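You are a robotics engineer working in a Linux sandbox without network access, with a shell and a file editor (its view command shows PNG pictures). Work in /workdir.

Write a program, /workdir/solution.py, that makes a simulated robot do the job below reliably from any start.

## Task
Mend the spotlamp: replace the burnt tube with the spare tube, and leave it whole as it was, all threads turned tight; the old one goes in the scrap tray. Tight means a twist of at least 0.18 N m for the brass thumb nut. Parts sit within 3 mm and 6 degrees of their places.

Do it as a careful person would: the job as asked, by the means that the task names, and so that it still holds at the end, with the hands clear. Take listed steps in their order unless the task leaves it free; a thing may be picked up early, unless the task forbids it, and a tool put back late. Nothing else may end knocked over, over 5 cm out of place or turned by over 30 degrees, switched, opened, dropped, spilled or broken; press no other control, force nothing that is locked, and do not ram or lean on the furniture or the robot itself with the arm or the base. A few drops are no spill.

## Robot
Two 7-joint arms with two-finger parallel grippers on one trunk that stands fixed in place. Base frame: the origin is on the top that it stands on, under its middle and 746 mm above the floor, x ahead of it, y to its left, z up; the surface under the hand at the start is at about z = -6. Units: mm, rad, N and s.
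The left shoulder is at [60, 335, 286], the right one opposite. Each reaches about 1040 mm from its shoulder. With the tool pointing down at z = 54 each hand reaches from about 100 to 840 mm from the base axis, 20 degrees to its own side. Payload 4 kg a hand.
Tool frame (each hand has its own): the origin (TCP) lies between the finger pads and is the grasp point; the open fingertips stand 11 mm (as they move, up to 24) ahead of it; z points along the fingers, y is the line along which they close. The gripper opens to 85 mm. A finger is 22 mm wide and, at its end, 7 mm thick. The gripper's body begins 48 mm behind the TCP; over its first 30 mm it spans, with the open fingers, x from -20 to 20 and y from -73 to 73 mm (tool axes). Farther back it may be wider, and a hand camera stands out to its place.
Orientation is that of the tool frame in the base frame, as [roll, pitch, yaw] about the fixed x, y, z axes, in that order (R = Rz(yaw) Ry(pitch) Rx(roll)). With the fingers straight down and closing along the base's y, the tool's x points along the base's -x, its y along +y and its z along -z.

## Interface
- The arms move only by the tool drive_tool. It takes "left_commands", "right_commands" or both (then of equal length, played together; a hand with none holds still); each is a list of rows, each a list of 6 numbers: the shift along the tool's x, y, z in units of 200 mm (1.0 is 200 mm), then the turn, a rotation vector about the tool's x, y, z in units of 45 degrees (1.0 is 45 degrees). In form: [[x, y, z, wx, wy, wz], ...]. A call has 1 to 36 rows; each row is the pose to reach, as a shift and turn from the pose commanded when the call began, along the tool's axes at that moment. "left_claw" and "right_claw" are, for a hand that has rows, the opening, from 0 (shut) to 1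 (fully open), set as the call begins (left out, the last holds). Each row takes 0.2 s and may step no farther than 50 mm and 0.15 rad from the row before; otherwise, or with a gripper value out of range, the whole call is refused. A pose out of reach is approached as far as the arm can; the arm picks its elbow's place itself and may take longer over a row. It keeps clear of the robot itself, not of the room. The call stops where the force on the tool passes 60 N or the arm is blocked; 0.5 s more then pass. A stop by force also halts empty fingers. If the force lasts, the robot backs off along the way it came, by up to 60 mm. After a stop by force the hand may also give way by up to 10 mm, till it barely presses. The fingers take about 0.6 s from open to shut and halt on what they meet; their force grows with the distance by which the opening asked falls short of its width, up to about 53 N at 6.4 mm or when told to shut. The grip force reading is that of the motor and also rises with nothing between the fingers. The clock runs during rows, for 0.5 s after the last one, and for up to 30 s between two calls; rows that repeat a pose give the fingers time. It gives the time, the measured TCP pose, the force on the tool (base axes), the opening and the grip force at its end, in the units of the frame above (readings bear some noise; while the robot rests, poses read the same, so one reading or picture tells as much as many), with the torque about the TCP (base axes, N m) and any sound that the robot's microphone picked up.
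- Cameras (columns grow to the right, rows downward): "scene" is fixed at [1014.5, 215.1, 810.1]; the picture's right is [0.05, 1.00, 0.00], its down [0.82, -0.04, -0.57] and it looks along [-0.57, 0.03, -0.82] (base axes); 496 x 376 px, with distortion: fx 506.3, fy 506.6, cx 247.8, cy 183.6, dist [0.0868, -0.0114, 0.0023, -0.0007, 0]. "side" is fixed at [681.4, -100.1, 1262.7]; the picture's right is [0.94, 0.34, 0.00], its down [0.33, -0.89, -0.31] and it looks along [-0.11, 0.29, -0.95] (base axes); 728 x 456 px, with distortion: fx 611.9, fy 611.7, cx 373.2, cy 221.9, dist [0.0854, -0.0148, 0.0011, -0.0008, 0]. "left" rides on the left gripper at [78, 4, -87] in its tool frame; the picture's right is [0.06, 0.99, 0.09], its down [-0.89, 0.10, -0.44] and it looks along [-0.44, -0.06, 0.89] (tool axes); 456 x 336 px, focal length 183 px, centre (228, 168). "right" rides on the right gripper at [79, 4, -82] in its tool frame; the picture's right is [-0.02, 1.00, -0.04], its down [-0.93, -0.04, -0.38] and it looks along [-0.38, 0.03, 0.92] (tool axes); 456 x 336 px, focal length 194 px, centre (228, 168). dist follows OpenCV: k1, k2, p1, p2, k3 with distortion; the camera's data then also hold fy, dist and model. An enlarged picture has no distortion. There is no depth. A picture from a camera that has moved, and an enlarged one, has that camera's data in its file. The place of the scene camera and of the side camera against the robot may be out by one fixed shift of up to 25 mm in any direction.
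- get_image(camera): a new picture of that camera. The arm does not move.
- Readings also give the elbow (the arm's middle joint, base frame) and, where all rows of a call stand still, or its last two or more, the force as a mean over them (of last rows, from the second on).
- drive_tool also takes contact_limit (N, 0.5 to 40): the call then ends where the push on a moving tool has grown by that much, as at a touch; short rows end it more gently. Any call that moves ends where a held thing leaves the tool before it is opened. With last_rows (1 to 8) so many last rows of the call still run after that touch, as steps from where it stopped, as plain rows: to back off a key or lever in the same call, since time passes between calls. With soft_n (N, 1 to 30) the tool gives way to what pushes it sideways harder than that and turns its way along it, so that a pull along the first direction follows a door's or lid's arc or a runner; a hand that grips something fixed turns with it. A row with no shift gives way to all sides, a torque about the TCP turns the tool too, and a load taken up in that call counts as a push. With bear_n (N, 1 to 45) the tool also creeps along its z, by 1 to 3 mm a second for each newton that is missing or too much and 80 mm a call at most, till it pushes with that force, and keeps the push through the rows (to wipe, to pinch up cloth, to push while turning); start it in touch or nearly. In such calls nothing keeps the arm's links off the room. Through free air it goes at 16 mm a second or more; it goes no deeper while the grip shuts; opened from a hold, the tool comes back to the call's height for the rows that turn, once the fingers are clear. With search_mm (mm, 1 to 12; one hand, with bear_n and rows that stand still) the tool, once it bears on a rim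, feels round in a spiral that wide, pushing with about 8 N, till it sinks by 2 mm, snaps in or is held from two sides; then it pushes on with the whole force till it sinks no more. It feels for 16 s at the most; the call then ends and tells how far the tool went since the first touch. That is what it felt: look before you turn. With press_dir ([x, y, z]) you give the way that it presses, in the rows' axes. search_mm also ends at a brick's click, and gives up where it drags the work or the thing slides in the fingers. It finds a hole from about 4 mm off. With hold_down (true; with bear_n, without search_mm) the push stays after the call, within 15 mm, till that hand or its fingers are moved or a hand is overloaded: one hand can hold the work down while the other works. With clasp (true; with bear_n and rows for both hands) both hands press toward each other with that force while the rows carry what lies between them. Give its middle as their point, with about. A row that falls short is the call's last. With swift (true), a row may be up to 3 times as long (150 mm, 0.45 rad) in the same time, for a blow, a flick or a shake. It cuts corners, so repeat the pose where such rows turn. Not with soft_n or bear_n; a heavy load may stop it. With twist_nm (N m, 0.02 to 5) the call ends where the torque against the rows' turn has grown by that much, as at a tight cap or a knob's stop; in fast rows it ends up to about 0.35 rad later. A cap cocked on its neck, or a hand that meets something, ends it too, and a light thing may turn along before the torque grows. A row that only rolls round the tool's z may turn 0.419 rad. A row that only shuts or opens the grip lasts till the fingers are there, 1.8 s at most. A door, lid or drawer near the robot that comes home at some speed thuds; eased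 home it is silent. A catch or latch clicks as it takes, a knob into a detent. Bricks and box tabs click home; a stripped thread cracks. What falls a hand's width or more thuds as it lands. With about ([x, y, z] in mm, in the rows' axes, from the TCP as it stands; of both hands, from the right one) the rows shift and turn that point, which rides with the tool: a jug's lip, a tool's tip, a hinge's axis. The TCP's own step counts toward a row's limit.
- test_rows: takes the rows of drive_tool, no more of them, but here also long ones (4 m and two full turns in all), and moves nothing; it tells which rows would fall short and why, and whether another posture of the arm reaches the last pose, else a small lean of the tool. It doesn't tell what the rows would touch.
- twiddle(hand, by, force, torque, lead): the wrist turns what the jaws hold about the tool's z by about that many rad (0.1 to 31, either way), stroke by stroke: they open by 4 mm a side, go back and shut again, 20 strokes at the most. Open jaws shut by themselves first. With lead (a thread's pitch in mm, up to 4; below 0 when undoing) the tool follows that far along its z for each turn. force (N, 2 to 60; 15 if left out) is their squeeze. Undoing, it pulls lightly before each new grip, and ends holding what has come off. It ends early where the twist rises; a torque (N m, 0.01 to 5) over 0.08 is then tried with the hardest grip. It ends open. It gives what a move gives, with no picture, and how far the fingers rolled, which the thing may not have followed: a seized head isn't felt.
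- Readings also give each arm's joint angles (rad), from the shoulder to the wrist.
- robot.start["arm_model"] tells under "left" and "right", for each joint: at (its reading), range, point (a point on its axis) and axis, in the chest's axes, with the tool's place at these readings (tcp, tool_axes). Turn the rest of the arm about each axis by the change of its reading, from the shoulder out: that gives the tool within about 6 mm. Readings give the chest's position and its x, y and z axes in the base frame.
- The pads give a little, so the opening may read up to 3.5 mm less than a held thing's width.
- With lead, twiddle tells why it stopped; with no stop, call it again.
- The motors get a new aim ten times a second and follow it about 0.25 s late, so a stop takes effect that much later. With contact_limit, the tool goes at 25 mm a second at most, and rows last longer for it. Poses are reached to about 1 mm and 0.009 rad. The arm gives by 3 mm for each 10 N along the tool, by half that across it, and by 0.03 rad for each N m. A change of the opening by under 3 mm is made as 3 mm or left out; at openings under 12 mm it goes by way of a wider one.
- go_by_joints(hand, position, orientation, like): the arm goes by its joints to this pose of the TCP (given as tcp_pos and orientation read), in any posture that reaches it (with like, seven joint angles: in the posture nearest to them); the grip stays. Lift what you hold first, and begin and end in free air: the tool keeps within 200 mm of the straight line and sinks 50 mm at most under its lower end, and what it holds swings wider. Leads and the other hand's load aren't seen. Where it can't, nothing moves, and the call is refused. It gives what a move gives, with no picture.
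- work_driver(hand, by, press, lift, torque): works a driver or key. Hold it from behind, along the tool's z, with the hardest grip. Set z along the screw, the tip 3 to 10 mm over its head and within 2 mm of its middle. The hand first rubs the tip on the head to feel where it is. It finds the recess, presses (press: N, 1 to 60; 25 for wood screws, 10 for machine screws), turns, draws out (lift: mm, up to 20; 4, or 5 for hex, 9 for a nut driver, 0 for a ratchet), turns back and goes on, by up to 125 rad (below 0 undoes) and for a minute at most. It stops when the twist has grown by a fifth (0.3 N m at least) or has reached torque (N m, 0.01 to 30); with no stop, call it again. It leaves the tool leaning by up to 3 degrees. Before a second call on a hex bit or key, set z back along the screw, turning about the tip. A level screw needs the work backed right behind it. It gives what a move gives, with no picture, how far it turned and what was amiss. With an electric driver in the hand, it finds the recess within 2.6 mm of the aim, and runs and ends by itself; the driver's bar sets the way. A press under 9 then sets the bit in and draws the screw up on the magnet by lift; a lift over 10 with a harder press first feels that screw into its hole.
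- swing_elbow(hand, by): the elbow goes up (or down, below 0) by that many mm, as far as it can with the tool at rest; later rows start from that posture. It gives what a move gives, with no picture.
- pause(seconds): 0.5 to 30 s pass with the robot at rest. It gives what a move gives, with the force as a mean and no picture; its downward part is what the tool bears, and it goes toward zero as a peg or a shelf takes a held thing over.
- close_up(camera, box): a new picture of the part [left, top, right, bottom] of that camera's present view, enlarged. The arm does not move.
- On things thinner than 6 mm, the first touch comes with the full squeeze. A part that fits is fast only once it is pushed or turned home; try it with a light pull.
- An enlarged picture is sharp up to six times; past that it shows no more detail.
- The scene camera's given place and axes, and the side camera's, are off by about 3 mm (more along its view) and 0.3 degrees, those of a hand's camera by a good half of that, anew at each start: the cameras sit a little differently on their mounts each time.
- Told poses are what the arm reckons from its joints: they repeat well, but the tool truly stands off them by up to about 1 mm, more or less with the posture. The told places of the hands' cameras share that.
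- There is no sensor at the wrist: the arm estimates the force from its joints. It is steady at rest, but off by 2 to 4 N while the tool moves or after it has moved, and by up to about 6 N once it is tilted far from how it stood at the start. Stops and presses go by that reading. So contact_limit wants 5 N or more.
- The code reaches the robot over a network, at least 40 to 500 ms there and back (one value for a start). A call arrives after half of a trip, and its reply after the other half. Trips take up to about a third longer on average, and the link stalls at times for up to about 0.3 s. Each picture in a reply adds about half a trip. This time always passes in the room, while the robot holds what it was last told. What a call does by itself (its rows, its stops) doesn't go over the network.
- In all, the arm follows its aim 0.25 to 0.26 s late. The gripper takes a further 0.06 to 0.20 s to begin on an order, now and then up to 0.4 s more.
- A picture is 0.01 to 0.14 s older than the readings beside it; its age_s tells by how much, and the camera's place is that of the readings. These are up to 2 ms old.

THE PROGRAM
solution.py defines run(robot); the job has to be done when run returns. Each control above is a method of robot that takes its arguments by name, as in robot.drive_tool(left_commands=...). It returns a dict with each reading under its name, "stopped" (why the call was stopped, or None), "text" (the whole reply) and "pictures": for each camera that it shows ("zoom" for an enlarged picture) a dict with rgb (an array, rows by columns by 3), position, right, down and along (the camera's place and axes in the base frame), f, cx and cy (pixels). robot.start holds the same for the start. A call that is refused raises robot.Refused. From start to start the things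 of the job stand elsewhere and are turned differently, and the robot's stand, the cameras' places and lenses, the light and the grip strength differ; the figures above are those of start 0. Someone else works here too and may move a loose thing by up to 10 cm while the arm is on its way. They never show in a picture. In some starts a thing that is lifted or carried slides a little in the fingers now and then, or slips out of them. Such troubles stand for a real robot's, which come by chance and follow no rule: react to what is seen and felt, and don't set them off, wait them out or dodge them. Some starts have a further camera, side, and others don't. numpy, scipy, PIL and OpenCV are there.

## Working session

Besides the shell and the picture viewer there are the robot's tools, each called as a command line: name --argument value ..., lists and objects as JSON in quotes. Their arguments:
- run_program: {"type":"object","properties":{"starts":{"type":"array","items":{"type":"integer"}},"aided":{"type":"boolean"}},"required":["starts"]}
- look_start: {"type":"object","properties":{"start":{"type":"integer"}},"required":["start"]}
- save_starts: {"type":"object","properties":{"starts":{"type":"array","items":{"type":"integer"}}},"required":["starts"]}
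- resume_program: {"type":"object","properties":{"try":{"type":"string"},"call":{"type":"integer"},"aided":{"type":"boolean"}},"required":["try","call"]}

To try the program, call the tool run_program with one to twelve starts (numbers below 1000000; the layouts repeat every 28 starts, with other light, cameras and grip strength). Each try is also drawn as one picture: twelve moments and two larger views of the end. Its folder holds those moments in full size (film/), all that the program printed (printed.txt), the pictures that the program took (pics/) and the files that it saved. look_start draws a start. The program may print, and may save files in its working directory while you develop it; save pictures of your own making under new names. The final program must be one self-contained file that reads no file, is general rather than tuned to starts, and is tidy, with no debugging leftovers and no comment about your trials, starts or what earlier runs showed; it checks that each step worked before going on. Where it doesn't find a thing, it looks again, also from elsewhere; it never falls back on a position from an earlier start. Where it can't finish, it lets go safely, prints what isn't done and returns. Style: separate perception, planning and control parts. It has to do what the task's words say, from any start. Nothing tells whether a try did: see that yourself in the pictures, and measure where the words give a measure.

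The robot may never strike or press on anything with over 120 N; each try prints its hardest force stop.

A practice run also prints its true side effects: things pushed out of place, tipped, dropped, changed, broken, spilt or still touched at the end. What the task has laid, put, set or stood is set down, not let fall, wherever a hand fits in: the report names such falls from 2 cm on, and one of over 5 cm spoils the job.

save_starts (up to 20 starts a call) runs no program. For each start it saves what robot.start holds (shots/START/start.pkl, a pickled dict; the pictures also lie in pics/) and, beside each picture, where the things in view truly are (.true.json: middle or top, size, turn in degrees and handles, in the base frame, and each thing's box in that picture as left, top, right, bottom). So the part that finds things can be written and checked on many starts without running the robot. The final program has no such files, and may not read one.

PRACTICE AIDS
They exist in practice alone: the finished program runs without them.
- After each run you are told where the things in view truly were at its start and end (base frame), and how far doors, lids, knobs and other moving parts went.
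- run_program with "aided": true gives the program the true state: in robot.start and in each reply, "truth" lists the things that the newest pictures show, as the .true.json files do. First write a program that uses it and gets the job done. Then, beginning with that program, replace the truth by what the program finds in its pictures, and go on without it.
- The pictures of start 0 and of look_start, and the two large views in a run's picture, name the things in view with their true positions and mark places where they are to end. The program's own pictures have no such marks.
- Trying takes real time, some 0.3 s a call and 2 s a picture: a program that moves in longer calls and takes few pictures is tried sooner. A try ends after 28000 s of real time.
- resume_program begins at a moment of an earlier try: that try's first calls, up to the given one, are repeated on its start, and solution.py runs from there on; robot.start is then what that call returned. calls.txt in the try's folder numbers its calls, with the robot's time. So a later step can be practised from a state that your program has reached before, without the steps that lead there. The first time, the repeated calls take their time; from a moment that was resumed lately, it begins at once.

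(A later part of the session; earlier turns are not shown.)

```bash
cd /workdir && sed -n '155,195p;430,460p;604,660p' runs/038_start75/log.txt | cut -c1-210
```

```text
185 drive l 3  t 737.1 [573.9, -17.1, 104.4] h32.7 [-0. -0.] F [1.4, -2.1, -0.8] Tz -0.02 w 25.2 g 73.9 j -1.082 j1 0.1 e542  
  * #36 watch GRILLE [645.27  40.82  65.51] yaw 39.5 tilt 0.5 d [-0.07  0.19  0.16] sup 0.86 col 0.51 ('TRUE', [646.0, 41.0, 81.0], 39.0, 0, 66.0) REL -176
187 drive l 3  t 739.0 [573.9, -17.3, 104.6] h55.5 [-0.3 -0.2] F [4.9, -2.5, 1.0] Tz -0.14 w 25.2 g 73.9 j -1.431 j1 0.1 e541  
  * #37 watch GRILLE [645.26  41.11  65.37] yaw 39.6 tilt 0.1 d [0.17 0.23 0.02] sup 0.86 col 0.45 ('TRUE', [646.0, 41.0, 81.0], 39.0, 0, 66.0) REL -154
189 drive l 3  t 740.8 [574.0, -17.5, 105.1] h78.3 [-0.2  0. ] F [3.0, -2.6, 0.7] Tz -0.1 w 25.2 g 73.6 j -1.782 j1 0.1 e538  
  * #38 watch GRILLE [645.29  40.91  64.88] yaw 39.7 tilt 0.5 d [-0.1  -0.18 -0.48] sup 0.92 col 0.50 ('TRUE', [646.0, 41.0, 81.0], 39.0, 0, 66.0) REL -131
191 drive l 2 {'contac': 10} t 742.6 [572.8, -15.8, 113.2] h78.3 [0.  0.2] F [-0.5, 0.4, -0.2] Tz -0.09 w 25.2 g 73.9 j -1.785 j1 0.1 e541  
  * DROP ('near thumb nut', True) 17.719
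192 drive l 3  t 743.8 [572.9, -15.7, 130.9] h78.3 [0.  0.2] F [-0.1, -0.2, -0.1] Tz -0.1 w 25.2 g 73.5 j -1.789 j1 0.1 e547  
193 drive l 3 {'left_c': 0.4} t 745.0 [573.0, -16.0, 156.0] h78.8 [0.  0.2] F [-0.2, 0.1, -1.2] Tz -0.19 w 34.0 g 0.0 j -1.805 j1 0.1 e555  
194 drive l 3 {'left_c': 0.0} t 746.6 [573.4, -15.8, 156.4] h78.8 [0.  0.2] F [-0.4, 0.1, -1.0] Tz -0.13 w 0.0 g 59.3 j -1.805 j1 0.1 e555  
  * SETBACK x
195 drive l 3 {'left_c': 0.09} t 748.0 [573.4, -15.8, 156.3] h78.8 [0.  0.2] F [-0.4, 0.1, -1.0] Tz -0.14 w 8.0 g 0.0 j -1.805 j1 0.1 e555  
196 drive l 5  t 749.6 [572.9, -15.9, 186.0] h78.8 [0.  0.2] F [-0.1, 1.1, 0.2] Tz -0.07 w 8.0 g 0.1 j -1.815 j1 0.1 e562  
197 drive l 17 {'left_c': 1.0} t 753.7 [509.5, 35.7, 150.3] h-34.6 [ 0.1 -0.2] F [-0.8, -0.9, -0.8] Tz -0.04 w 85.3 g 0.1 j -0.045 j1 -0.1 e613  
  * #39 recognise NUT [573.73 -15.76  69.54] yaw 78.8 tilt 0.0 d [ 0.1  -0.41 -0.24] sup 0.54 col 0.21 ('TRUE', [569.0, -2.0, 83.0], -147.0, 90, 67.0)
199 drive l 5 {'left_c': 1.0} t 755.8 [564.7, -1.8, 255.5] h-34.5 [-0.1 -0. ] F [-0.4, -0.1, 0.1] Tz -0.13 w 85.3 g 0.0 j -0.021 j1 -0.1 e589  
  * rated [(np.float64(0.97), array([550.,  15.,  -4.]))]
204 drive l 7 {'left_c': 1.0} t 758.5 [535.2, 31.5, 126.7] h-33.1 [0.2 0.2] F [-1.7, -0.4, -1.2] Tz -0.13 w 85.3 g 0.1 j -0.045 j1 -0.1 e590  
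  * #40 recognise NUT [554.85  12.21  -3.13] yaw -0.0 tilt 0.0 d [ 4.9  -2.47  0.38] sup 0.76 col 0.95 ('TRUE', [569.0, -2.0, 83.0], -147.0, 90, 67.0)
== step 2 undo_nut ['near thumb nut'] call 205
== step 3 lift_off ['safety grille'] call 205
206 drive l 14 {'left_c': 1.0} t 762.6 [615.4, 24.7, 159.8] h39.9 [-0.2 -0.3] F [1.0, 0.9, -0.1] Tz -0.12 w 85.3 g 0.0 j -1.114 j1 0.1 e548  
  * #41 recognise GRILLE [645.01  40.81  65.89] yaw 39.5 tilt 0.2 d [-0.27  0.11  0.53] sup 0.96 col 0.89 ('TRUE', [645.0, 41.0, 81.0], 39.0, 0, 66.0)
209 drive l 3 {'left_c': 0.25} t 764.2 [644.7, 41.1, 133.9] h39.5 [0.2 0.3] F [0.8, 0.0, -0.3] Tz 0.01 w 21.6 g 0.1 j -1.068 j1 0.1 e520  
  * #42 recognise GRILLE [645.26  40.59  65.58] yaw 39.5 tilt 0.2 d [ 0.05 -0.33 -0.3 ] sup 0.97 col 0.89 ('TRUE', [645.0, 41.0, 81.0], 39.0, 0, 66.0)
212 drive l 9 {'contac': 6.5} t 767.0 [645.3, 41.3, 100.2] h39.5 [0.2 0.3] F [-0.6, -0.5, 0.6] Tz -0.09 w 21.6 g 0.1 j -1.063 j1 0.1 e509  
  * short -1.148 [0.2  0.55]
213 drive l 2  t 768.0 [645.4, 40.3, 101.9] h39.5 [0.2 0.3] F [-0.9, 0.1, 0.5] Tz -0.21 w 21.6 g 0.2 j -1.065 j1 0.1 e509  
214 drive l 3 {'left_c': 0.0} t 769.8 [644.6, 40.6, 101.6] h39.5 [0.2 0.2] F [-1.1, -0.4, 0.5] Tz -0.12 w 7.6 g 73.4 j -1.065 j1 0.1 e510  
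215 drive l 5 {'contac': 10} t 771.4 [644.9, 40.8, 124.2] h39.5 [0.2 0.1] F [-0.5, 1.7, -3.7] Tz -0.15 w 7.6 g 73.7 j -1.068 j1 0.1 e517  
216 drive l 16  t 775.2 [410.2, 70.1, 77.8] h45.8 [-0.1  0.3] F [-1.7, 0.9, -2.6] Tz -0.04 w 7.6 g 73.8 j -1.272 j1 0.1 e631  
  * #43 recognise GRILLE [411.02  70.41  42.15] yaw 46.2 tilt 0.8 d [ 0.52 -0.13  0.06] sup 0.96 col 0.89 ('TRUE', [411.0, 71.0, 57.0], 46.0, 0, 42.0)
  * held [ 0.52  0.13 -0.06] [ 0.47 -0.4  -0.39]
219 drive l 4  t 777.1 [408.7, 69.2, 68.1] h45.8 [ 0.2 -0.5] F [-0.6, -0.1, -3.7] Tz 0.02 w 7.6 g 74.0 j -1.286 j1 0.1 e627  
220 drive l 21 {'contac': 6.5} t 781.2 [408.9, 68.4, 32.9] h45.7 [ 0.  -0.1] F [0.6, 0.1, -2.1] Tz -0.04 w 7.6 g 73.8 j -1.26 j1 0.1 e608 STOP stopped in row 18 (left hand): touch 
  * short 0.788 [-0.28 -0.9 ]
221 drive l 3 {'left_c': 0.23} t 782.6 [408.8, 68.7, 32.6] h45.8 [ 0.4 -0.5] F [0.9, 0.6, 0.0] Tz -0.12 w 19.6 g 0.1 j -1.272 j1 0.1 e608  
222 drive l 6  t 784.4 [408.5, 68.6, 62.6] h45.8 [ 0.4 -0.5] F [-1.5, 0.0, -0.9] Tz -0.1 w 19.6 g 0.1 j -1.286 j1 0.1 e624  
== step 4 lift_off ['filter screen'] call 222
223 drive l 10 {'left_c': 1.0} t 787.1 [614.9, 25.7, 155.6] h39.6 [-0.2  0.1] F [0.0, 0.5, -0.1] Tz -0.14 w 85.3 g 0.0 j -1.103 j1 0.1 e546  
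462 drive l 10 {'left_c': 1.0} t 1102.5 [381.9, 51.0, 91.9] h45.8 [0.1 0.1] F [0.2, 0.4, -0.3] Tz -0.08 w 85.3 g 0.1 j -1.405 j1 0.1 e642  
  * #91 recognise GRILLE [409.15  68.11  -3.55] yaw 46.5 tilt 0.3 d [-1.28 -0.6  -0.24] sup 0.96 col 0.89 ('TRUE', [409.0, 69.0, 12.0], 46.0, 0, -3.0)
465 drive l 10 {'left_c': 1.0} t 1105.5 [615.0, 25.2, 155.4] h40.0 [-0.1 -0.1] F [1.5, -0.3, -1.3] Tz -0.22 w 85.3 g 0.0 j -1.138 j1 0.0 e547  
  * #92 recognise SCREEN [644.56  40.7   59.42] yaw 40.2 tilt 0.1 d [ 0.16 -0.08  0.03] sup 0.99 col 0.98 ('TRUE', [645.0, 41.0, 72.0], 40.0, 0, 60.0)
  * #93 studs STUDS [644.11  40.68  -3.53] yaw 39.9 tilt 0.0 d [-0.36  0.28 -0.01] sup 0.89 col 0.52 ('TRUE', [645.0, 41.0, 40.0], 39.0, 0, -3.0)
470 drive l 10 {'left_c': 0.25} t 1109.0 [409.0, 67.1, 63.9] h46.4 [-0.1  0.3] F [-0.8, -1.0, 0.3] Tz -0.02 w 21.1 g 0.0 j -1.321 j1 0.1 e625  
471 drive l 2  t 1110.0 [409.0, 68.1, 64.2] h46.4 [-0.1  0.3] F [-0.4, -1.4, 0.4] Tz -0.03 w 21.1 g 0.0 j -1.319 j1 0.1 e625  
  * #94 recognise GRILLE [409.31  68.05  -3.53] yaw 46.5 tilt 0.3 d [ 0.07 -0.16  0.03] sup 0.93 col 0.78 ('TRUE', [409.0, 69.0, 12.0], 46.0, 0, -3.0)
474 drive l 9 {'contac': 6.5} t 1112.8 [409.6, 67.8, 32.1] h46.4 [-0.1  0.3] F [-1.1, -0.9, -0.6] Tz -0.12 w 21.1 g 0.1 j -1.306 j1 0.1 e608  
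  * short 0.195 [ 0.29 -0.34]
475 drive l 3 {'left_c': 0.0} t 1114.4 [409.7, 67.9, 32.0] h46.5 [-0.1  0.2] F [-0.2, 0.6, 0.8] Tz -0.1 w 7.6 g 74.2 j -1.306 j1 0.1 e608  
476 drive l 5 {'contac': 10} t 1116.0 [409.9, 67.8, 54.1] h46.4 [-0.1  0.2] F [-0.1, 0.1, -3.4] Tz -0.12 w 7.6 g 73.7 j -1.314 j1 0.1 e620  
477 drive l 15  t 1119.6 [644.2, 41.0, 143.3] h40.3 [0.2 0.2] F [0.0, -0.4, -2.0] Tz -0.11 w 7.6 g 73.4 j -1.1 j1 0.0 e523  
  * #95 recognise GRILLE [644.29  41.07 108.23] yaw 40.7 tilt 0.5 d [ 0.2  -0.69  0.49] sup 0.96 col 0.89 ('TRUE', [644.0, 42.0, 123.0], 40.0, 0, 108.0)
  * held [ 0.2   0.69 -0.49] [ 0.13  0.14 -0.46]
480 drive l 7  t 1122.1 [644.1, 40.7, 119.1] h39.3 [-0.2  0.1] F [-0.4, -1.1, -1.4] Tz -0.13 w 7.6 g 73.7 j -1.077 j1 0.0 e518  
481 drive l 2  t 1123.1 [644.1, 40.7, 119.3] h39.3 [-0.2  0.1] F [-0.3, -1.1, -1.4] Tz -0.13 w 7.6 g 73.4 j -1.077 j1 0.0 e518  
482 drive l 2  t 1124.1 [643.2, 41.5, 118.2] h39.8 [-0.7  0.1] F [0.2, -0.3, -2.3] Tz -0.1 w 7.6 g 73.7 j -1.08 j1 0.0 e520  
483 drive l 2  t 1125.1 [644.0, 40.4, 119.8] h39.5 [-0.2 -0.3] F [-1.7, 1.1, -2.0] Tz -0.12 w 7.6 g 73.8 j -1.082 j1 0.0 e521  
484 drive l 2  t 1126.1 [644.3, 40.5, 119.3] h39.5 [-0.3  0.2] F [-0.9, 1.3, -2.3] Tz -0.04 w 7.6 g 73.9 j -1.08 j1 0.0 e518  
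485 drive l 18 {'contac': 6.5} t 1130.4 [644.5, 40.7, 100.8] h39.5 [-0.2  0.2] F [-1.0, -0.5, -2.4] Tz -0.09 w 7.6 g 73.6 j -1.079 j1 0.0 e511 STOP stopped in row 18 (left hand): touch 
  * short 0.385 [ 0.6  -0.22]
486 drive l 3 {'left_c': 0.23} t 1132.0 [644.5, 40.7, 100.8] h39.5 [-0.2  0.2] F [-0.6, -0.3, -0.8] Tz -0.13 w 19.6 g 0.1 j -1.079 j1 0.0 e511  
487 drive l 6  t 1133.8 [644.5, 41.5, 131.0] h39.5 [-0.2  0.2] F [-0.7, -0.7, -0.5] Tz -0.13 w 19.6 g 0.1 j -1.082 j1 0.0 e521  
488 drive l 4 {'left_c': 1.0} t 1135.2 [614.9, 23.7, 160.3] h40.1 [-0.3 -0.1] F [0.6, 0.7, -0.6] Tz -0.15 w 85.3 g 0.0 j -1.134 j1 0.1 e549  
  * #96 recognise GRILLE [644.56  40.42  65.62] yaw 39.9 tilt 0.2 d [-0.11 -0.03 -0.11] sup 0.95 col 0.89 ('TRUE', [645.0, 41.0, 81.0], 40.0, 0, 66.0)
  * off 0.715
== step 11 do_up_nut ['far thumb nut'] call 490
491 drive l 3 {'left_c': 1.0} t 1137.0 [614.2, 24.1, 159.6] h39.6 [ 0.2 -0.1] F [0.6, -0.7, 0.4] Tz -0.06 w 85.3 g 0.0 j -1.131 j1 0.1 e548  
  * #97 recognise GRILLE [644.18  40.61  65.82] yaw 39.8 tilt 0.2 d [ 0.01 -0.1   0.47] sup 0.96 col 0.89 ('TRUE', [645.0, 41.0, 81.0], 40.0, 0, 66.0)
  * #98 studs STUDS [643.89  40.68  -3.52] yaw 39.9 tilt 0.0 d [-0.18  0.24  0.  ] sup 0.88 col 0.53 ('TRUE', [645.0, 41.0, 40.0], 39.0, 0, -3.0)
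669 drive l 5  t 1705.2 [557.2, 42.1, 157.7] h-31.4 [ 0.2 -0.1] F [-1.9, 0.9, -1.1] Tz -0.08 w 85.3 g 0.0 j -0.037 j1 -0.1 e593  
== step 12 do_up_nut ['near thumb nut'] call 669
670 drive l 12 {'left_c': 1.0} t 1708.3 [614.3, 23.9, 159.2] h40.2 [-0.1  0.2] F [-2.1, 0.1, 0.2] Tz -0.15 w 85.3 g 0.0 j -1.126 j1 0.1 e546  
  * #127 recognise GRILLE [644.1   41.23  65.59] yaw 40.4 tilt 0.2 d [ 0.13 -0.14  0.24] sup 0.95 col 0.89 ('TRUE', [644.0, 42.0, 81.0], 40.0, 0, 66.0)
673 drive l 14 {'left_c': 1.0} t 1712.1 [489.9, 62.1, 102.3] h-32.8 [-0.  -0.2] F [-2.6, 1.1, -0.7] Tz -0.04 w 85.3 g 0.2 j -0.079 j1 -0.1 e612  
  * #128 recognise NUT [564.28   8.64  -3.74] yaw -0.0 tilt 0.0 d [ 9.43 -3.57 -0.22] sup 0.13 col 0.05 ('TRUE', [568.0, -2.0, 83.0], -147.0, 90, 67.0)
675 drive l 6 {'left_c': 1.0} t 1714.6 [545.2, 25.3, 181.6] h-33.2 [-0.1  0.2] F [-1.3, -0.3, 0.0] Tz -0.14 w 85.3 g 0.1 j -0.045 j1 -0.1 e599  
  * rated [(np.float64(0.99), array([550.,   8.,  -4.]))]
680 drive l 6 {'left_c': 1.0} t 1717.0 [536.4, 25.6, 127.0] h-33.7 [ 0.4 -0.3] F [-1.2, -0.2, -1.2] Tz 0.11 w 85.3 g 0.0 j -0.063 j1 -0.1 e588  
  * #129 recognise NUT [542.03   6.76  -4.09] yaw -0.0 tilt 0.0 d [-8.13 -1.24 -0.57] sup 0.75 col 0.95 ('TRUE', [568.0, -2.0, 83.0], -147.0, 90, 67.0)
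682 drive l 8 {'left_c': 0.45} t 1720.3 [548.1, 10.6, 65.5] h-29.7 [ 0.3 -0.8] F [1.4, 5.9, 18.5] Tz 0.06 w 41.2 g 7.2 j -0.141 j1 -0.1 e554  
  * SETBACK the hand has met something
683 drive l 3 {'left_c': 0.58} t 1722.9 [548.2, 10.6, 68.0] h-29.8 [ 0.5 -1. ] F [-0.8, 1.3, 4.4] Tz -0.05 w 51.2 g 1.9 j -0.143 j1 -0.1 e555  
684 drive l 6  t 1724.7 [541.2, 6.4, 85.5] h-29.8 [-0.  0.] F [-2.7, -1.0, 1.7] Tz -0.08 w 50.0 g 0.0 j -0.14 j1 -0.1 e563  
685 drive l 1  t 1725.5 [548.5, 11.4, 97.6] h-29.8 [ 0.1 -0.8] F [-2.6, 0.6, -1.8] Tz -0.14 w 49.1 g 0.2 j -0.133 j1 -0.1 e568  
== step 12 do_up_nut ['near thumb nut'] call 685
686 drive l 14 {'left_c': 1.0} t 1729.0 [614.5, 22.7, 159.0] h40.1 [ 0.4 -0. ] F [-2.2, -0.1, -0.3] Tz -0.07 w 85.3 g 0.0 j -1.133 j1 0.1 e546  
  * #130 recognise GRILLE [643.87  40.99  65.63] yaw 40.5 tilt 0.2 d [-0.34 -0.04  0.28] sup 0.95 col 0.78 ('TRUE', [644.0, 42.0, 81.0], 40.0, 0, 66.0)
689 drive l 11 {'left_c': 1.0} t 1732.3 [460.6, 21.5, 77.2] h-5.5 [-0.3 -0.1] F [-2.3, -0.5, -0.4] Tz -0.13 w 85.3 g 0.0 j -0.574 j1 -0.0 e603  
  * #131 recognise NUT [533.27  10.33  -3.98] yaw 0.0 tilt 0.0 d [-8.76  3.57 -0.45] sup 0.18 col 0.00 ('TRUE', [568.0, -2.0, 83.0], -147.0, 90, 67.0)
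691 drive l 9 {'left_c': 1.0} t 1735.4 [534.4, 20.2, 181.8] h-34.3 [-0.   0.4] F [-1.8, 0.1, -1.3] Tz -0.04 w 85.3 g 0.0 j -0.049 j1 -0.1 e603  
  * rated [(np.float64(0.98), array([555.,  11.,  -4.]))]
696 drive l 6 {'left_c': 1.0} t 1737.8 [540.5, 28.6, 127.5] h-33.1 [ 0.1 -0.2] F [-1.6, 1.0, -0.1] Tz -0.02 w 85.3 g 0.1 j -0.063 j1 -0.1 e587  
  * #132 recognise NUT [552.28  15.74  -3.62] yaw 3.7 tilt 0.0 d [-2.79  4.46 -0.09] sup 0.74 col 0.95 ('TRUE', [568.0, -2.0, 83.0], -147.0, 90, 67.0)
698 drive l 8 {'left_c': 0.45} t 1740.7 [550.4, 16.8, 93.5] h-26.2 [ 0.3 -0.3] F [-3.0, -1.0, 4.5] Tz -0.19 w 36.4 g 0.1 j -0.175 j1 -0.1 e566 STOP stopped in row 8 (left hand): the force on the tool passed its
  * SETBACK stopped in row 8 (left hand): the force on the tool passed its limit at 67 N (the readings are from after the stop); the commanded pose is now the measured one
699 drive l 3 {'left_c': 0.52} t 1742.9 [550.5, 17.2, 93.5] h-26.2 [ 0.1 -0.5] F [0.3, -1.4, -0.6] Tz -0.07 w 44.4 g 0.1 j -0.176 j1 -0.1 e567  ['stops so far: 1, the hardest at 67 N']
700 drive l 5  t 1744.6 [550.5, 16.8, 123.4] h-26.2 [ 0.1 -0.5] F [-0.6, 0.6, -0.9] Tz -0.15 w 44.4 g 0.0 j -0.173 j1 -0.1 e578  ['stops so far: 1, the hardest at 67 N']
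== step 12 do_up_nut ['near thumb nut'] call 700
701 drive l 13 {'left_c': 1.0} t 1747.9 [613.9, 23.5, 160.1] h40.3 [ 0.3 -0.2] F [-0.6, 0.4, -1.1] Tz 0.01 w 85.3 g 0.1 j -1.136 j1 0.1 e548  ['stops so far: 1, the hardest at 67 N']
  * #133 recognise GRILLE [644.18  41.1   65.65] yaw 40.5 tilt 0.2 d [ 0.31 -0.12  0.3 ] sup 0.96 col 0.89 ('TRUE', [644.0, 42.0, 81.0], 40.0, 0, 66.0)
704 drive l 14 {'left_c': 1.0} t 1751.8 [486.9, 65.7, 102.0] h-32.8 [-0.1  0.2] F [0.3, -0.3, -0.4] Tz 0.02 w 85.3 g 0.1 j -0.073 j1 -0.1 e613  ['stops so far: 1, the hardest at 67 N']
  * #134 recognise NUT [539.41  14.42  -3.92] yaw 0.0 tilt 0.0 d [-12.87  -1.31  -0.4 ] sup 0.16 col 0.00 ('TRUE', [568.0, -2.0, 83.0], -147.0, 90, 67.0)
706 drive l 6 {'left_c': 1.0} t 1754.2 [543.5, 29.1, 181.9] h-32.8 [-0.1  0.2] F [-1.7, -0.5, -0.3] Tz -0.04 w 85.3 g 0.0 j -0.049 j1 -0.1 e602  ['stops so far: 1, the hardest at 67 N']
  * rated [(np.float64(1.12), array([551.,   6.,  -4.]))]
711 drive l 6 {'left_c': 1.0} t 1756.7 [536.4, 23.8, 126.9] h-34.0 [ 0.2 -0.3] F [-1.7, -0.1, 0.5] Tz 0.03 w 85.3 g 0.1 j -0.063 j1 -0.1 e588  ['stops so far: 1, the hardest at 67 N']
  * #135 recognise NUT [543.4    7.28  -3.43] yaw 0.0 tilt 0.0 d [-7.49  1.17  0.1 ] sup 0.72 col 0.95 ('TRUE', [568.0, -2.0, 83.0], -147.0, 90, 67.0)
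713 drive l 8 {'left_c': 0.45} t 1760.1 [548.8, 10.3, 65.2] h-29.9 [ 0.7 -0.9] F [-0.2, 6.9, 16.6] Tz -0.14 w 42.0 g 6.9 j -0.145 j1 -0.1 e553  ['stops so far: 1, the hardest at 67 N']
  * SETBACK the hand has met something
714 drive l 3 {'left_c': 0.56} t 1762.7 [549.7, 10.8, 67.8] h-29.9 [ 0.8 -0.9] F [-1.4, 2.9, 3.8] Tz -0.12 w 50.4 g 2.0 j -0.145 j1 -0.1 e554  ['stops so far: 1, the hardest at 67 N']
715 drive l 9  t 1765.1 [548.1, 11.9, 358.0] h-30.0 [-0.2  0. ] F [-0.9, -0.6, 0.1] Tz -0.11 w 48.0 g 0.2 j -0.089 j1 -0.1 e604  ['stops so far: 1, the hardest at 67 N']
716 drive l 1  t 1765.9 [549.5, 10.7, 369.1] h-30.0 [ 1.  -0.7] F [-1.3, -0.3, -0.8] Tz 0.02 w 48.0 g 0.1 j -0.089 j1 -0.0 e599  ['stops so far: 1, the hardest at 67 N']
real 2176 s cpu 61
```

```bash
cd /workdir && cat src/a_geometry.py src/b_vision.py
```

```text
"""Mend the spotlamp: open it, swap the burnt tube for the spare and close it again.

Perception fits edge models of the parts to the hand camera's pictures, planning chooses the arm,
the grips and the places to lay parts aside, and control carries the steps out and checks them.
Lengths are in mm, angles in rad.
"""
from contextlib import suppress
from dataclasses import dataclass, replace
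from itertools import combinations, cycle, product, takewhile, zip_longest

import cv2
import numpy as np
from scipy import ndimage
from scipy.spatial import KDTree
from scipy.spatial.transform import Rotation

# ======================================================================================
# Geometry
# ======================================================================================

EX, EY, UP = np.eye(3)
norm = np.linalg.norm


class Trouble(Exception):
    """A step could not be done."""


def vec(*values):
    return np.array(values, float)


def unit(v):
    return v / np.maximum(norm(v, axis=-1, keepdims=True), 1e-9)


def wrap(angle, period=2 * np.pi):
    return (angle + period / 2) % period - period / 2


def turn(rotvec):
    return Rotation.from_rotvec(rotvec).as_matrix()


def turn_of(matrix):
    return Rotation.from_matrix(matrix).as_rotvec()


def bearing(v):
    return np.arctan2(v[1], v[0])


def towards(angle):
    return vec(np.cos(angle), np.sin(angle), 0)


def both_ways(angle):
    return angle, angle + np.pi


def at_height(point, z):
    return vec(point[0], point[1], z)


def apart(a, b):
    """Distance as seen from above."""
    return norm(a[:2] - b[:2])


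@dataclass
class Pose:
    p: np.ndarray
    R: np.ndarray

    def __call__(self, points):
        return np.asarray(points, float) @ self.R.T + self.p

    def __mul__(self, other):
        return Pose(self(other.p), self.R @ other.R)

    def inverse(self):
        return Pose(-self.R.T @ self.p, self.R.T)

    def shifted(self, by):
        return Pose(self.p + by, self.R)

    def turned(self, rotvec, about):
        R = turn(rotvec)
        return Pose(about + R @ (self.p - about), R @ self.R)

    def part_way(self, share):
        return Pose(share * self.p, turn(share * turn_of(self.R)))

    def half_turned(self):
        """The same place, turned end for end."""
        return Pose(self.p, self.R @ np.diag([-1., -1., 1.]))

    def facing(self, direction):
        """Of the two ways round, the one whose x axis lies nearer to the direction."""
        return self if self.R[:, 0] @ direction >= 0 else self.half_turned()

    def unrolled(self):
        """The same x axis, with the y axis level."""
        return self.turned(-self.R[:, 0] * np.arctan2(self.R[2, 1], self.R[2, 2]), self.p)

    @property
    def yaw(self):
        return bearing(self.R[:, 0])

    @property
    def tilt(self):
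        return np.arccos(np.clip(self.R[2, 2], -1, 1))


def level(point, yaw):
    return Pose(np.array(point, float), turn(UP * yaw))


def tool_axes(heading, lean=(0., 0., 0.)):
    """Fingers down with the tool's x (the camera's side) along the heading, then leant."""
    return turn(lean) @ turn(UP * heading) @ np.diag([1., -1., -1.])


def heading_and_lean(R):
    axis = np.cross(-UP, R[:, 2])
    lean = unit(axis) * np.arctan2(norm(axis), -R[2, 2])
    return bearing(turn(-lean) @ R[:, 0]), lean


def tip_ahead(opening):
    """How far the fingertips stand ahead of the TCP: they swing on links as the grip opens."""
    return np.interp(opening, (0, 20, 40, 60, 85), (24, 23.7, 22, 18.5, 11))


# ======================================================================================
# Perception: cameras and the fitting of edge models
# ======================================================================================

def blocked(points, eye, boxes):
    """Which points an axis-aligned box hides from the eye."""
    hidden = np.zeros(len(points), bool)
    way = eye - points
    way = np.where(np.abs(way) < 1e-6, 1e-6, way)
    for low, high in boxes:
        a, b = (low - points) / way, (high - points) / way
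        enter, leave = np.minimum(a, b).max(1), np.maximum(a, b).min(1)
        hidden |= (enter < leave) & (leave > 0) & (enter < 1)
    return hidden


def hand_boxes(opening):
    """Fingers, links and body of the gripper in the tool frame, a little oversize outward."""
    half, tip = opening / 2, tip_ahead(opening)
    boxes = [(vec(-40, -45, -150), vec(24, 45, -47))]
    for inner, outer, width, front, back in ((half - 0.4, half + 10, 13, tip + 2, -30),
                                             (half, half + 19, 11, tip - 3, -30),
                                             (half, half + 30, 19, tip - 28, -40),
                                             (min(half, 8), half + 48, 22, tip - 42, -90)):
        boxes.append((vec(-width, inner, back), vec(width, outer, front)))
        boxes.append((vec(-width, -outer, back), vec(width, -inner, front)))
    return boxes


class View:
    """A picture with its camera. `mount` is the camera's error: a shift and a turn in its axes."""

    def __init__(self, picture, mount=None, tool=None, opening=85., light=None):
        self.rgb = np.asarray(picture["rgb"])
        self.size = vec(*self.rgb.shape[1::-1])
        self.told_eye = np.array(picture["position"], float)
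        axes = np.column_stack([picture["right"], picture["down"], picture["along"]])
        self.told_axes = Rotation.from_matrix(axes).as_matrix()
        self.focal = vec(picture["f"], picture.get("fy", picture["f"]))
        self.centre = vec(picture["cx"], picture["cy"]) - 0.5
        dist = picture.get("dist")
        self.radial = (0., 0.) if dist is None else tuple(dist[:2])
        self.tool, self.opening = tool, opening  # DEV
        self.covers = [] if tool is None else [(tool, hand_boxes(opening))]   # what is in the way: (frame, boxes)
        self.smooth = cv2.GaussianBlur(self.rgb.astype(np.float32), (0, 0), 0.7)
        self.light = light or np.percentile(self.smooth.max(2), 70)
        self.remount(np.zeros(6) if mount is None else mount)

    def remount(self, mount):
        self.mount = mount
        self.eye = self.told_eye + self.told_axes @ mount[:3]
        self.axes = self.told_axes @ turn(mount[3:])

    def _bulge(self, xy):
        r2 = np.minimum((xy ** 2).sum(-1, keepdims=True), 2.)
        return 1 + self.radial[0] * r2 + self.radial[1] * r2 ** 2

    def project(self, points):
        local = (np.asarray(points, float) - self.eye) @ self.axes
        xy = local[..., :2] / np.maximum(local[..., 2:], 1e-3)
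        return xy * self._bulge(xy) * self.focal + self.centre

    def ray(self, pixel):
        xy = seen = (np.asarray(pixel, float) - self.centre) / self.focal
        for _ in range(4):
            xy = seen / self._bulge(xy)
        return unit(np.concatenate([xy, np.ones_like(xy[..., :1])], -1) @ self.axes.T)

    def on_plane(self, pixel, z):
        ray = self.ray(pixel)
        return self.eye + ray * (z - self.eye[2]) / np.minimum(ray[..., 2:], -1e-3)

    def pixels_per_mm(self, points):
        return self.focal[0] / np.maximum((points - self.eye) @ self.axes[:, 2], 1.)

    def shows(self, points, border=3):
        pixels = self.project(points)
        shown = ((pixels > border) & (pixels < self.size - 1 - border)).all(-1)
        for frame, boxes in self.covers:
            local = frame.inverse()
            shown[shown] = ~blocked(local(points[shown]), local(self.eye), boxes)
        return shown

    def box_round(self, points, margin):
        """The part of the picture, of its own proportions, that holds the points and a margin in mm."""
        points = np.atleast_2d(points)
        pixels = np.clip(self.project(points), 0, self.size)
        extent = np.ptp(pixels, axis=0) + 2 * margin * self.pixels_per_mm(points).max()
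        half = self.size / 2 * np.clip((extent / self.size).max(), 1 / 6, 0.95)
        middle = np.clip((pixels.min(0) + pixels.max(0)) / 2, half, self.size - half)
        return [int(round(x)) for x in (*(middle - half), *(middle + half))]

    def colours(self, pixels):
        flat = np.clip(pixels.reshape(-1, 2), -1e4, 1e4).astype(np.float32)
        grid = np.resize(flat, (len(flat) // 512 + 1, 512, 2))
        values = cv2.remap(self.smooth, grid, None, cv2.INTER_LINEAR, borderMode=cv2.BORDER_REPLICATE)
        return values.reshape(-1, 3)[:len(flat)].reshape(pixels.shape[:-1] + (3,))


class Shape:
    """The edges of a part in its own frame, at nominal size."""

    def __init__(self):
        self.edges, self.rods, self.solids = [], [], []

    def _add(self, points, tangents, face, other_face, crease):
        rows = np.broadcast_arrays(points, tangents, face, other_face, float(crease))
        self.edges.append(np.stack(rows, 1))

    def line(self, a, b, face=UP, other_face=UP, crease=True):
        """An edge between two faces; unless a crease, it counts only where it is the outline."""
        a, b = vec(*a), vec(*b)
        count = max(2, int(norm(b - a) / 2.5))
        shares = (np.arange(count)[:, None] + 1) / (count + 1)
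        self._add(a + shares * (b - a), unit(b - a), face, other_face, crease)

    def walls(self, low, high, inward=False, foot=True, crease=False):
        """The edges of an upright box or, inward, of a window."""
        corners = [(low[0], low[1]), (high[0], low[1]), (high[0], high[1]), (low[0], high[1])]
        for a, b, out in zip(corners, corners[1:] + corners[:1], (-EY, EX, EY, -EX)):
            out = -out if inward else out
            self.line((*a, high[2]), (*b, high[2]), UP, out, crease)
            if foot:
                self.line((*a, low[2]), (*b, low[2]), -UP, out, False)

    def ring(self, centre, radius, axis=UP, count=24, face=None, other_face=None, crease=True):
        """A round edge; a face given as +1 or -1 is the wall that looks outward or inward."""
        angles = np.arange(count)[:, None] * 2 * np.pi / count
        out = np.cos(angles) * EY + np.sin(angles) * np.cross(axis, EY)
        faces = [axis if f is None else out * f if np.isscalar(f) else f for f in (face, other_face)]
        self._add(vec(*centre) + radius * out, np.cross(axis, out), *faces, crease)

    def rod(self, a, b, radius, count):
        self.rods.append((np.linspace(a, b, count), unit(vec(*b) - vec(*a)), radius))

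    def solid(self, a, b):
        self.solids.append((np.minimum(a, b) + 0.2, np.maximum(a, b) - 0.2))

    @property
    def radius(self):
        return norm(np.concatenate(self.edges)[:, 0, :2], axis=1).max()

    def outline(self, eye):
        """Points on the edges that show from the eye, their tangents and their edges' numbers."""
        points, tangents, face, other, crease = np.concatenate(self.edges).transpose(1, 0, 2)
        numbers = np.repeat(np.arange(len(self.edges)), [len(edge) for edge in self.edges])
        sight = unit(eye - points)
        one, two = (sight * face).sum(1), (sight * other).sum(1)
        shown = np.where(crease[:, 0] > 0, np.maximum(one, two) > 0.3, one * two < 0)
        found = [(points[shown], tangents[shown], numbers[shown])]
        for number, (core, along, radius) in enumerate(self.rods, len(self.edges)):
            aside = radius * unit(np.cross(along, eye - core))
            for edge in (core + aside, core - aside):
                found.append((edge, np.broadcast_to(along, core.shape), np.full(len(core), number)))
        points, tangents, numbers = (np.concatenate(column) for column in zip(*found))
        free = ~blocked(points, eye, self.solids)
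        return points[free], tangents[free], numbers[free]


@dataclass
class Matches:
    """Model points of one view and the picture's edges that were found for them."""
    view: View
    local: np.ndarray
    normals: np.ndarray
    targets: np.ndarray
    weights: np.ndarray
    numbers: np.ndarray


def match_edges(shape, pose, scale, view, reach):
    """Seek the picture's edge across each model edge, up to `reach` mm to either side."""
    local, tangents, numbers = shape.outline(pose.inverse()(view.eye) / scale)
    shown = view.shows(pose(local * scale))
    if shown.sum() < 4:
        return None
    local, tangents, numbers = local[shown], tangents[shown], numbers[shown]
    points = pose(local * scale)
    pixels = view.project(points)
    along = unit(view.project(points + 0.1 * tangents @ pose.R.T) - pixels)
    normals = along[:, ::-1] * (1, -1)
    span = np.clip(reach * view.pixels_per_mm(points), 1.5, 40)[:, None]
    steps = np.arange(-np.ceil(span.max()) - 1, np.ceil(span.max()) + 1.1, 0.5)
    lines = pixels[:, None] + steps[:, None] * normals[:, None]
    profile = np.mean([view.colours(lines + k * along[:, None]) for k in (-1.5, 0, 1.5)], 0)
    change = profile[:, 2:] - profile[:, :-2]
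    grey = change.mean(2, keepdims=True)
    strength = np.hypot(grey[..., 0], 1.2 * norm(change - grey, axis=2))
    strength *= np.sqrt(150 / (profile[:, 1:-1].mean(2) + 30))
    before, here, after, steps = strength[:, :-2], strength[:, 1:-1], strength[:, 2:], steps[2:-2]
    peaks = (here >= before) & (here > after) & (np.abs(steps) <= span)
    best = (peaks * np.sqrt(here) * np.exp(-0.7 * (steps / span) ** 2)).argmax(1)
    pick = np.arange(len(best)), best
    bend = np.maximum(2 * here[pick] - before[pick] - after[pick], 1e-6)
    offsets = steps[best] + np.clip(0.25 * (after[pick] - before[pick]) / bend, -0.25, 0.25)
    weights = peaks[pick] * np.clip((here[pick] - 2.5) / 6, 0, 1)
    return Matches(view, local, normals, pixels + offsets[:, None] * normals, weights, numbers)


def misses(found, pose, scale):
    """The matched points, how far (mm) each lies off its edge, and the way in which that grows."""
    view = found.view
    points = pose(found.local * scale)
    pixels = view.project(points)
    xy = (pixels - view.centre) / view.focal
    slope = np.column_stack([found.normals, -(found.normals * xy).sum(1)]) @ view.axes.T
    return points, ((pixels - found.targets) * found.normals).sum(1) / view.pixels_per_mm(points), slope


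@dataclass
class Fit:
    pose: Pose
    scale: float
    support: float = 0.    # the share of the model's visible edges that the pictures bear out
    snugness: float = 0.   # and the share that they bear out very closely


FIXED = 1e-4
LYING = (15, 15, 0.3, FIXED, FIXED, 0.2)


def fit_shape(shape, pose, scale, views, play=LYING, reach=4., pivot=(0, 0, 0), stretch=1e-6, mount_play=None):
    """Move a shape until its edges lie on those of the pictures.

    `play` is how far it may be off along and about its own axes (through `pivot`), `stretch` how
    far its scale may. With `mount_play` the views' common camera error is solved for as well.
    """
    spread = np.r_[play, stretch, np.full(6, 1e-7) if mount_play is None else mount_play]
    gone = np.zeros(13)
    if mount_play is not None:
        gone[7:] = views[0].mount
    for width in np.r_[np.geomspace(reach, 0.8, 5), 0.8]:
        found = [match_edges(shape, pose, scale, view, width) for view in views]
        found = [f for f in found if f is not None]
        if not found:
            return Fit(pose, scale)
        for softness in (0.6 * width, 0.35 * width, 0.25 * width):
            hinge, rows, errors = pose(pivot), [], []
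            for f in found:
                points, error, slope = misses(f, pose, scale)
                errors.append(error)
                rows.append(np.column_stack([
                    slope @ pose.R, np.cross(points - hinge, slope) @ pose.R, (slope @ pose.R * f.local).sum(1),
                    -slope @ f.view.axes, -np.cross(points - f.view.eye, slope) @ f.view.axes]))
            rows, errors = np.concatenate(rows) * spread, np.concatenate(errors)
            sure = np.concatenate([f.weights for f in found])
            weights = sure / (1 + (errors / softness) ** 2) / max(0.5, softness) ** 2
            step = -spread * np.linalg.solve(rows.T @ (rows * weights[:, None]) + np.eye(13),
                                             rows.T @ (weights * errors) + gone / spread)
            gone += step
            pose = pose.turned(pose.R @ step[3:6], hinge).shifted(pose.R @ step[:3])
            scale += step[6]
            if mount_play is not None:
                for view in views:
                    view.remount(gone[7:].copy())
    return Fit(pose, scale, np.mean((sure > 0.15) & (np.abs(errors) < 0.6)),
               np.mean(sure * np.exp(-(errors / 0.25) ** 2)))
```

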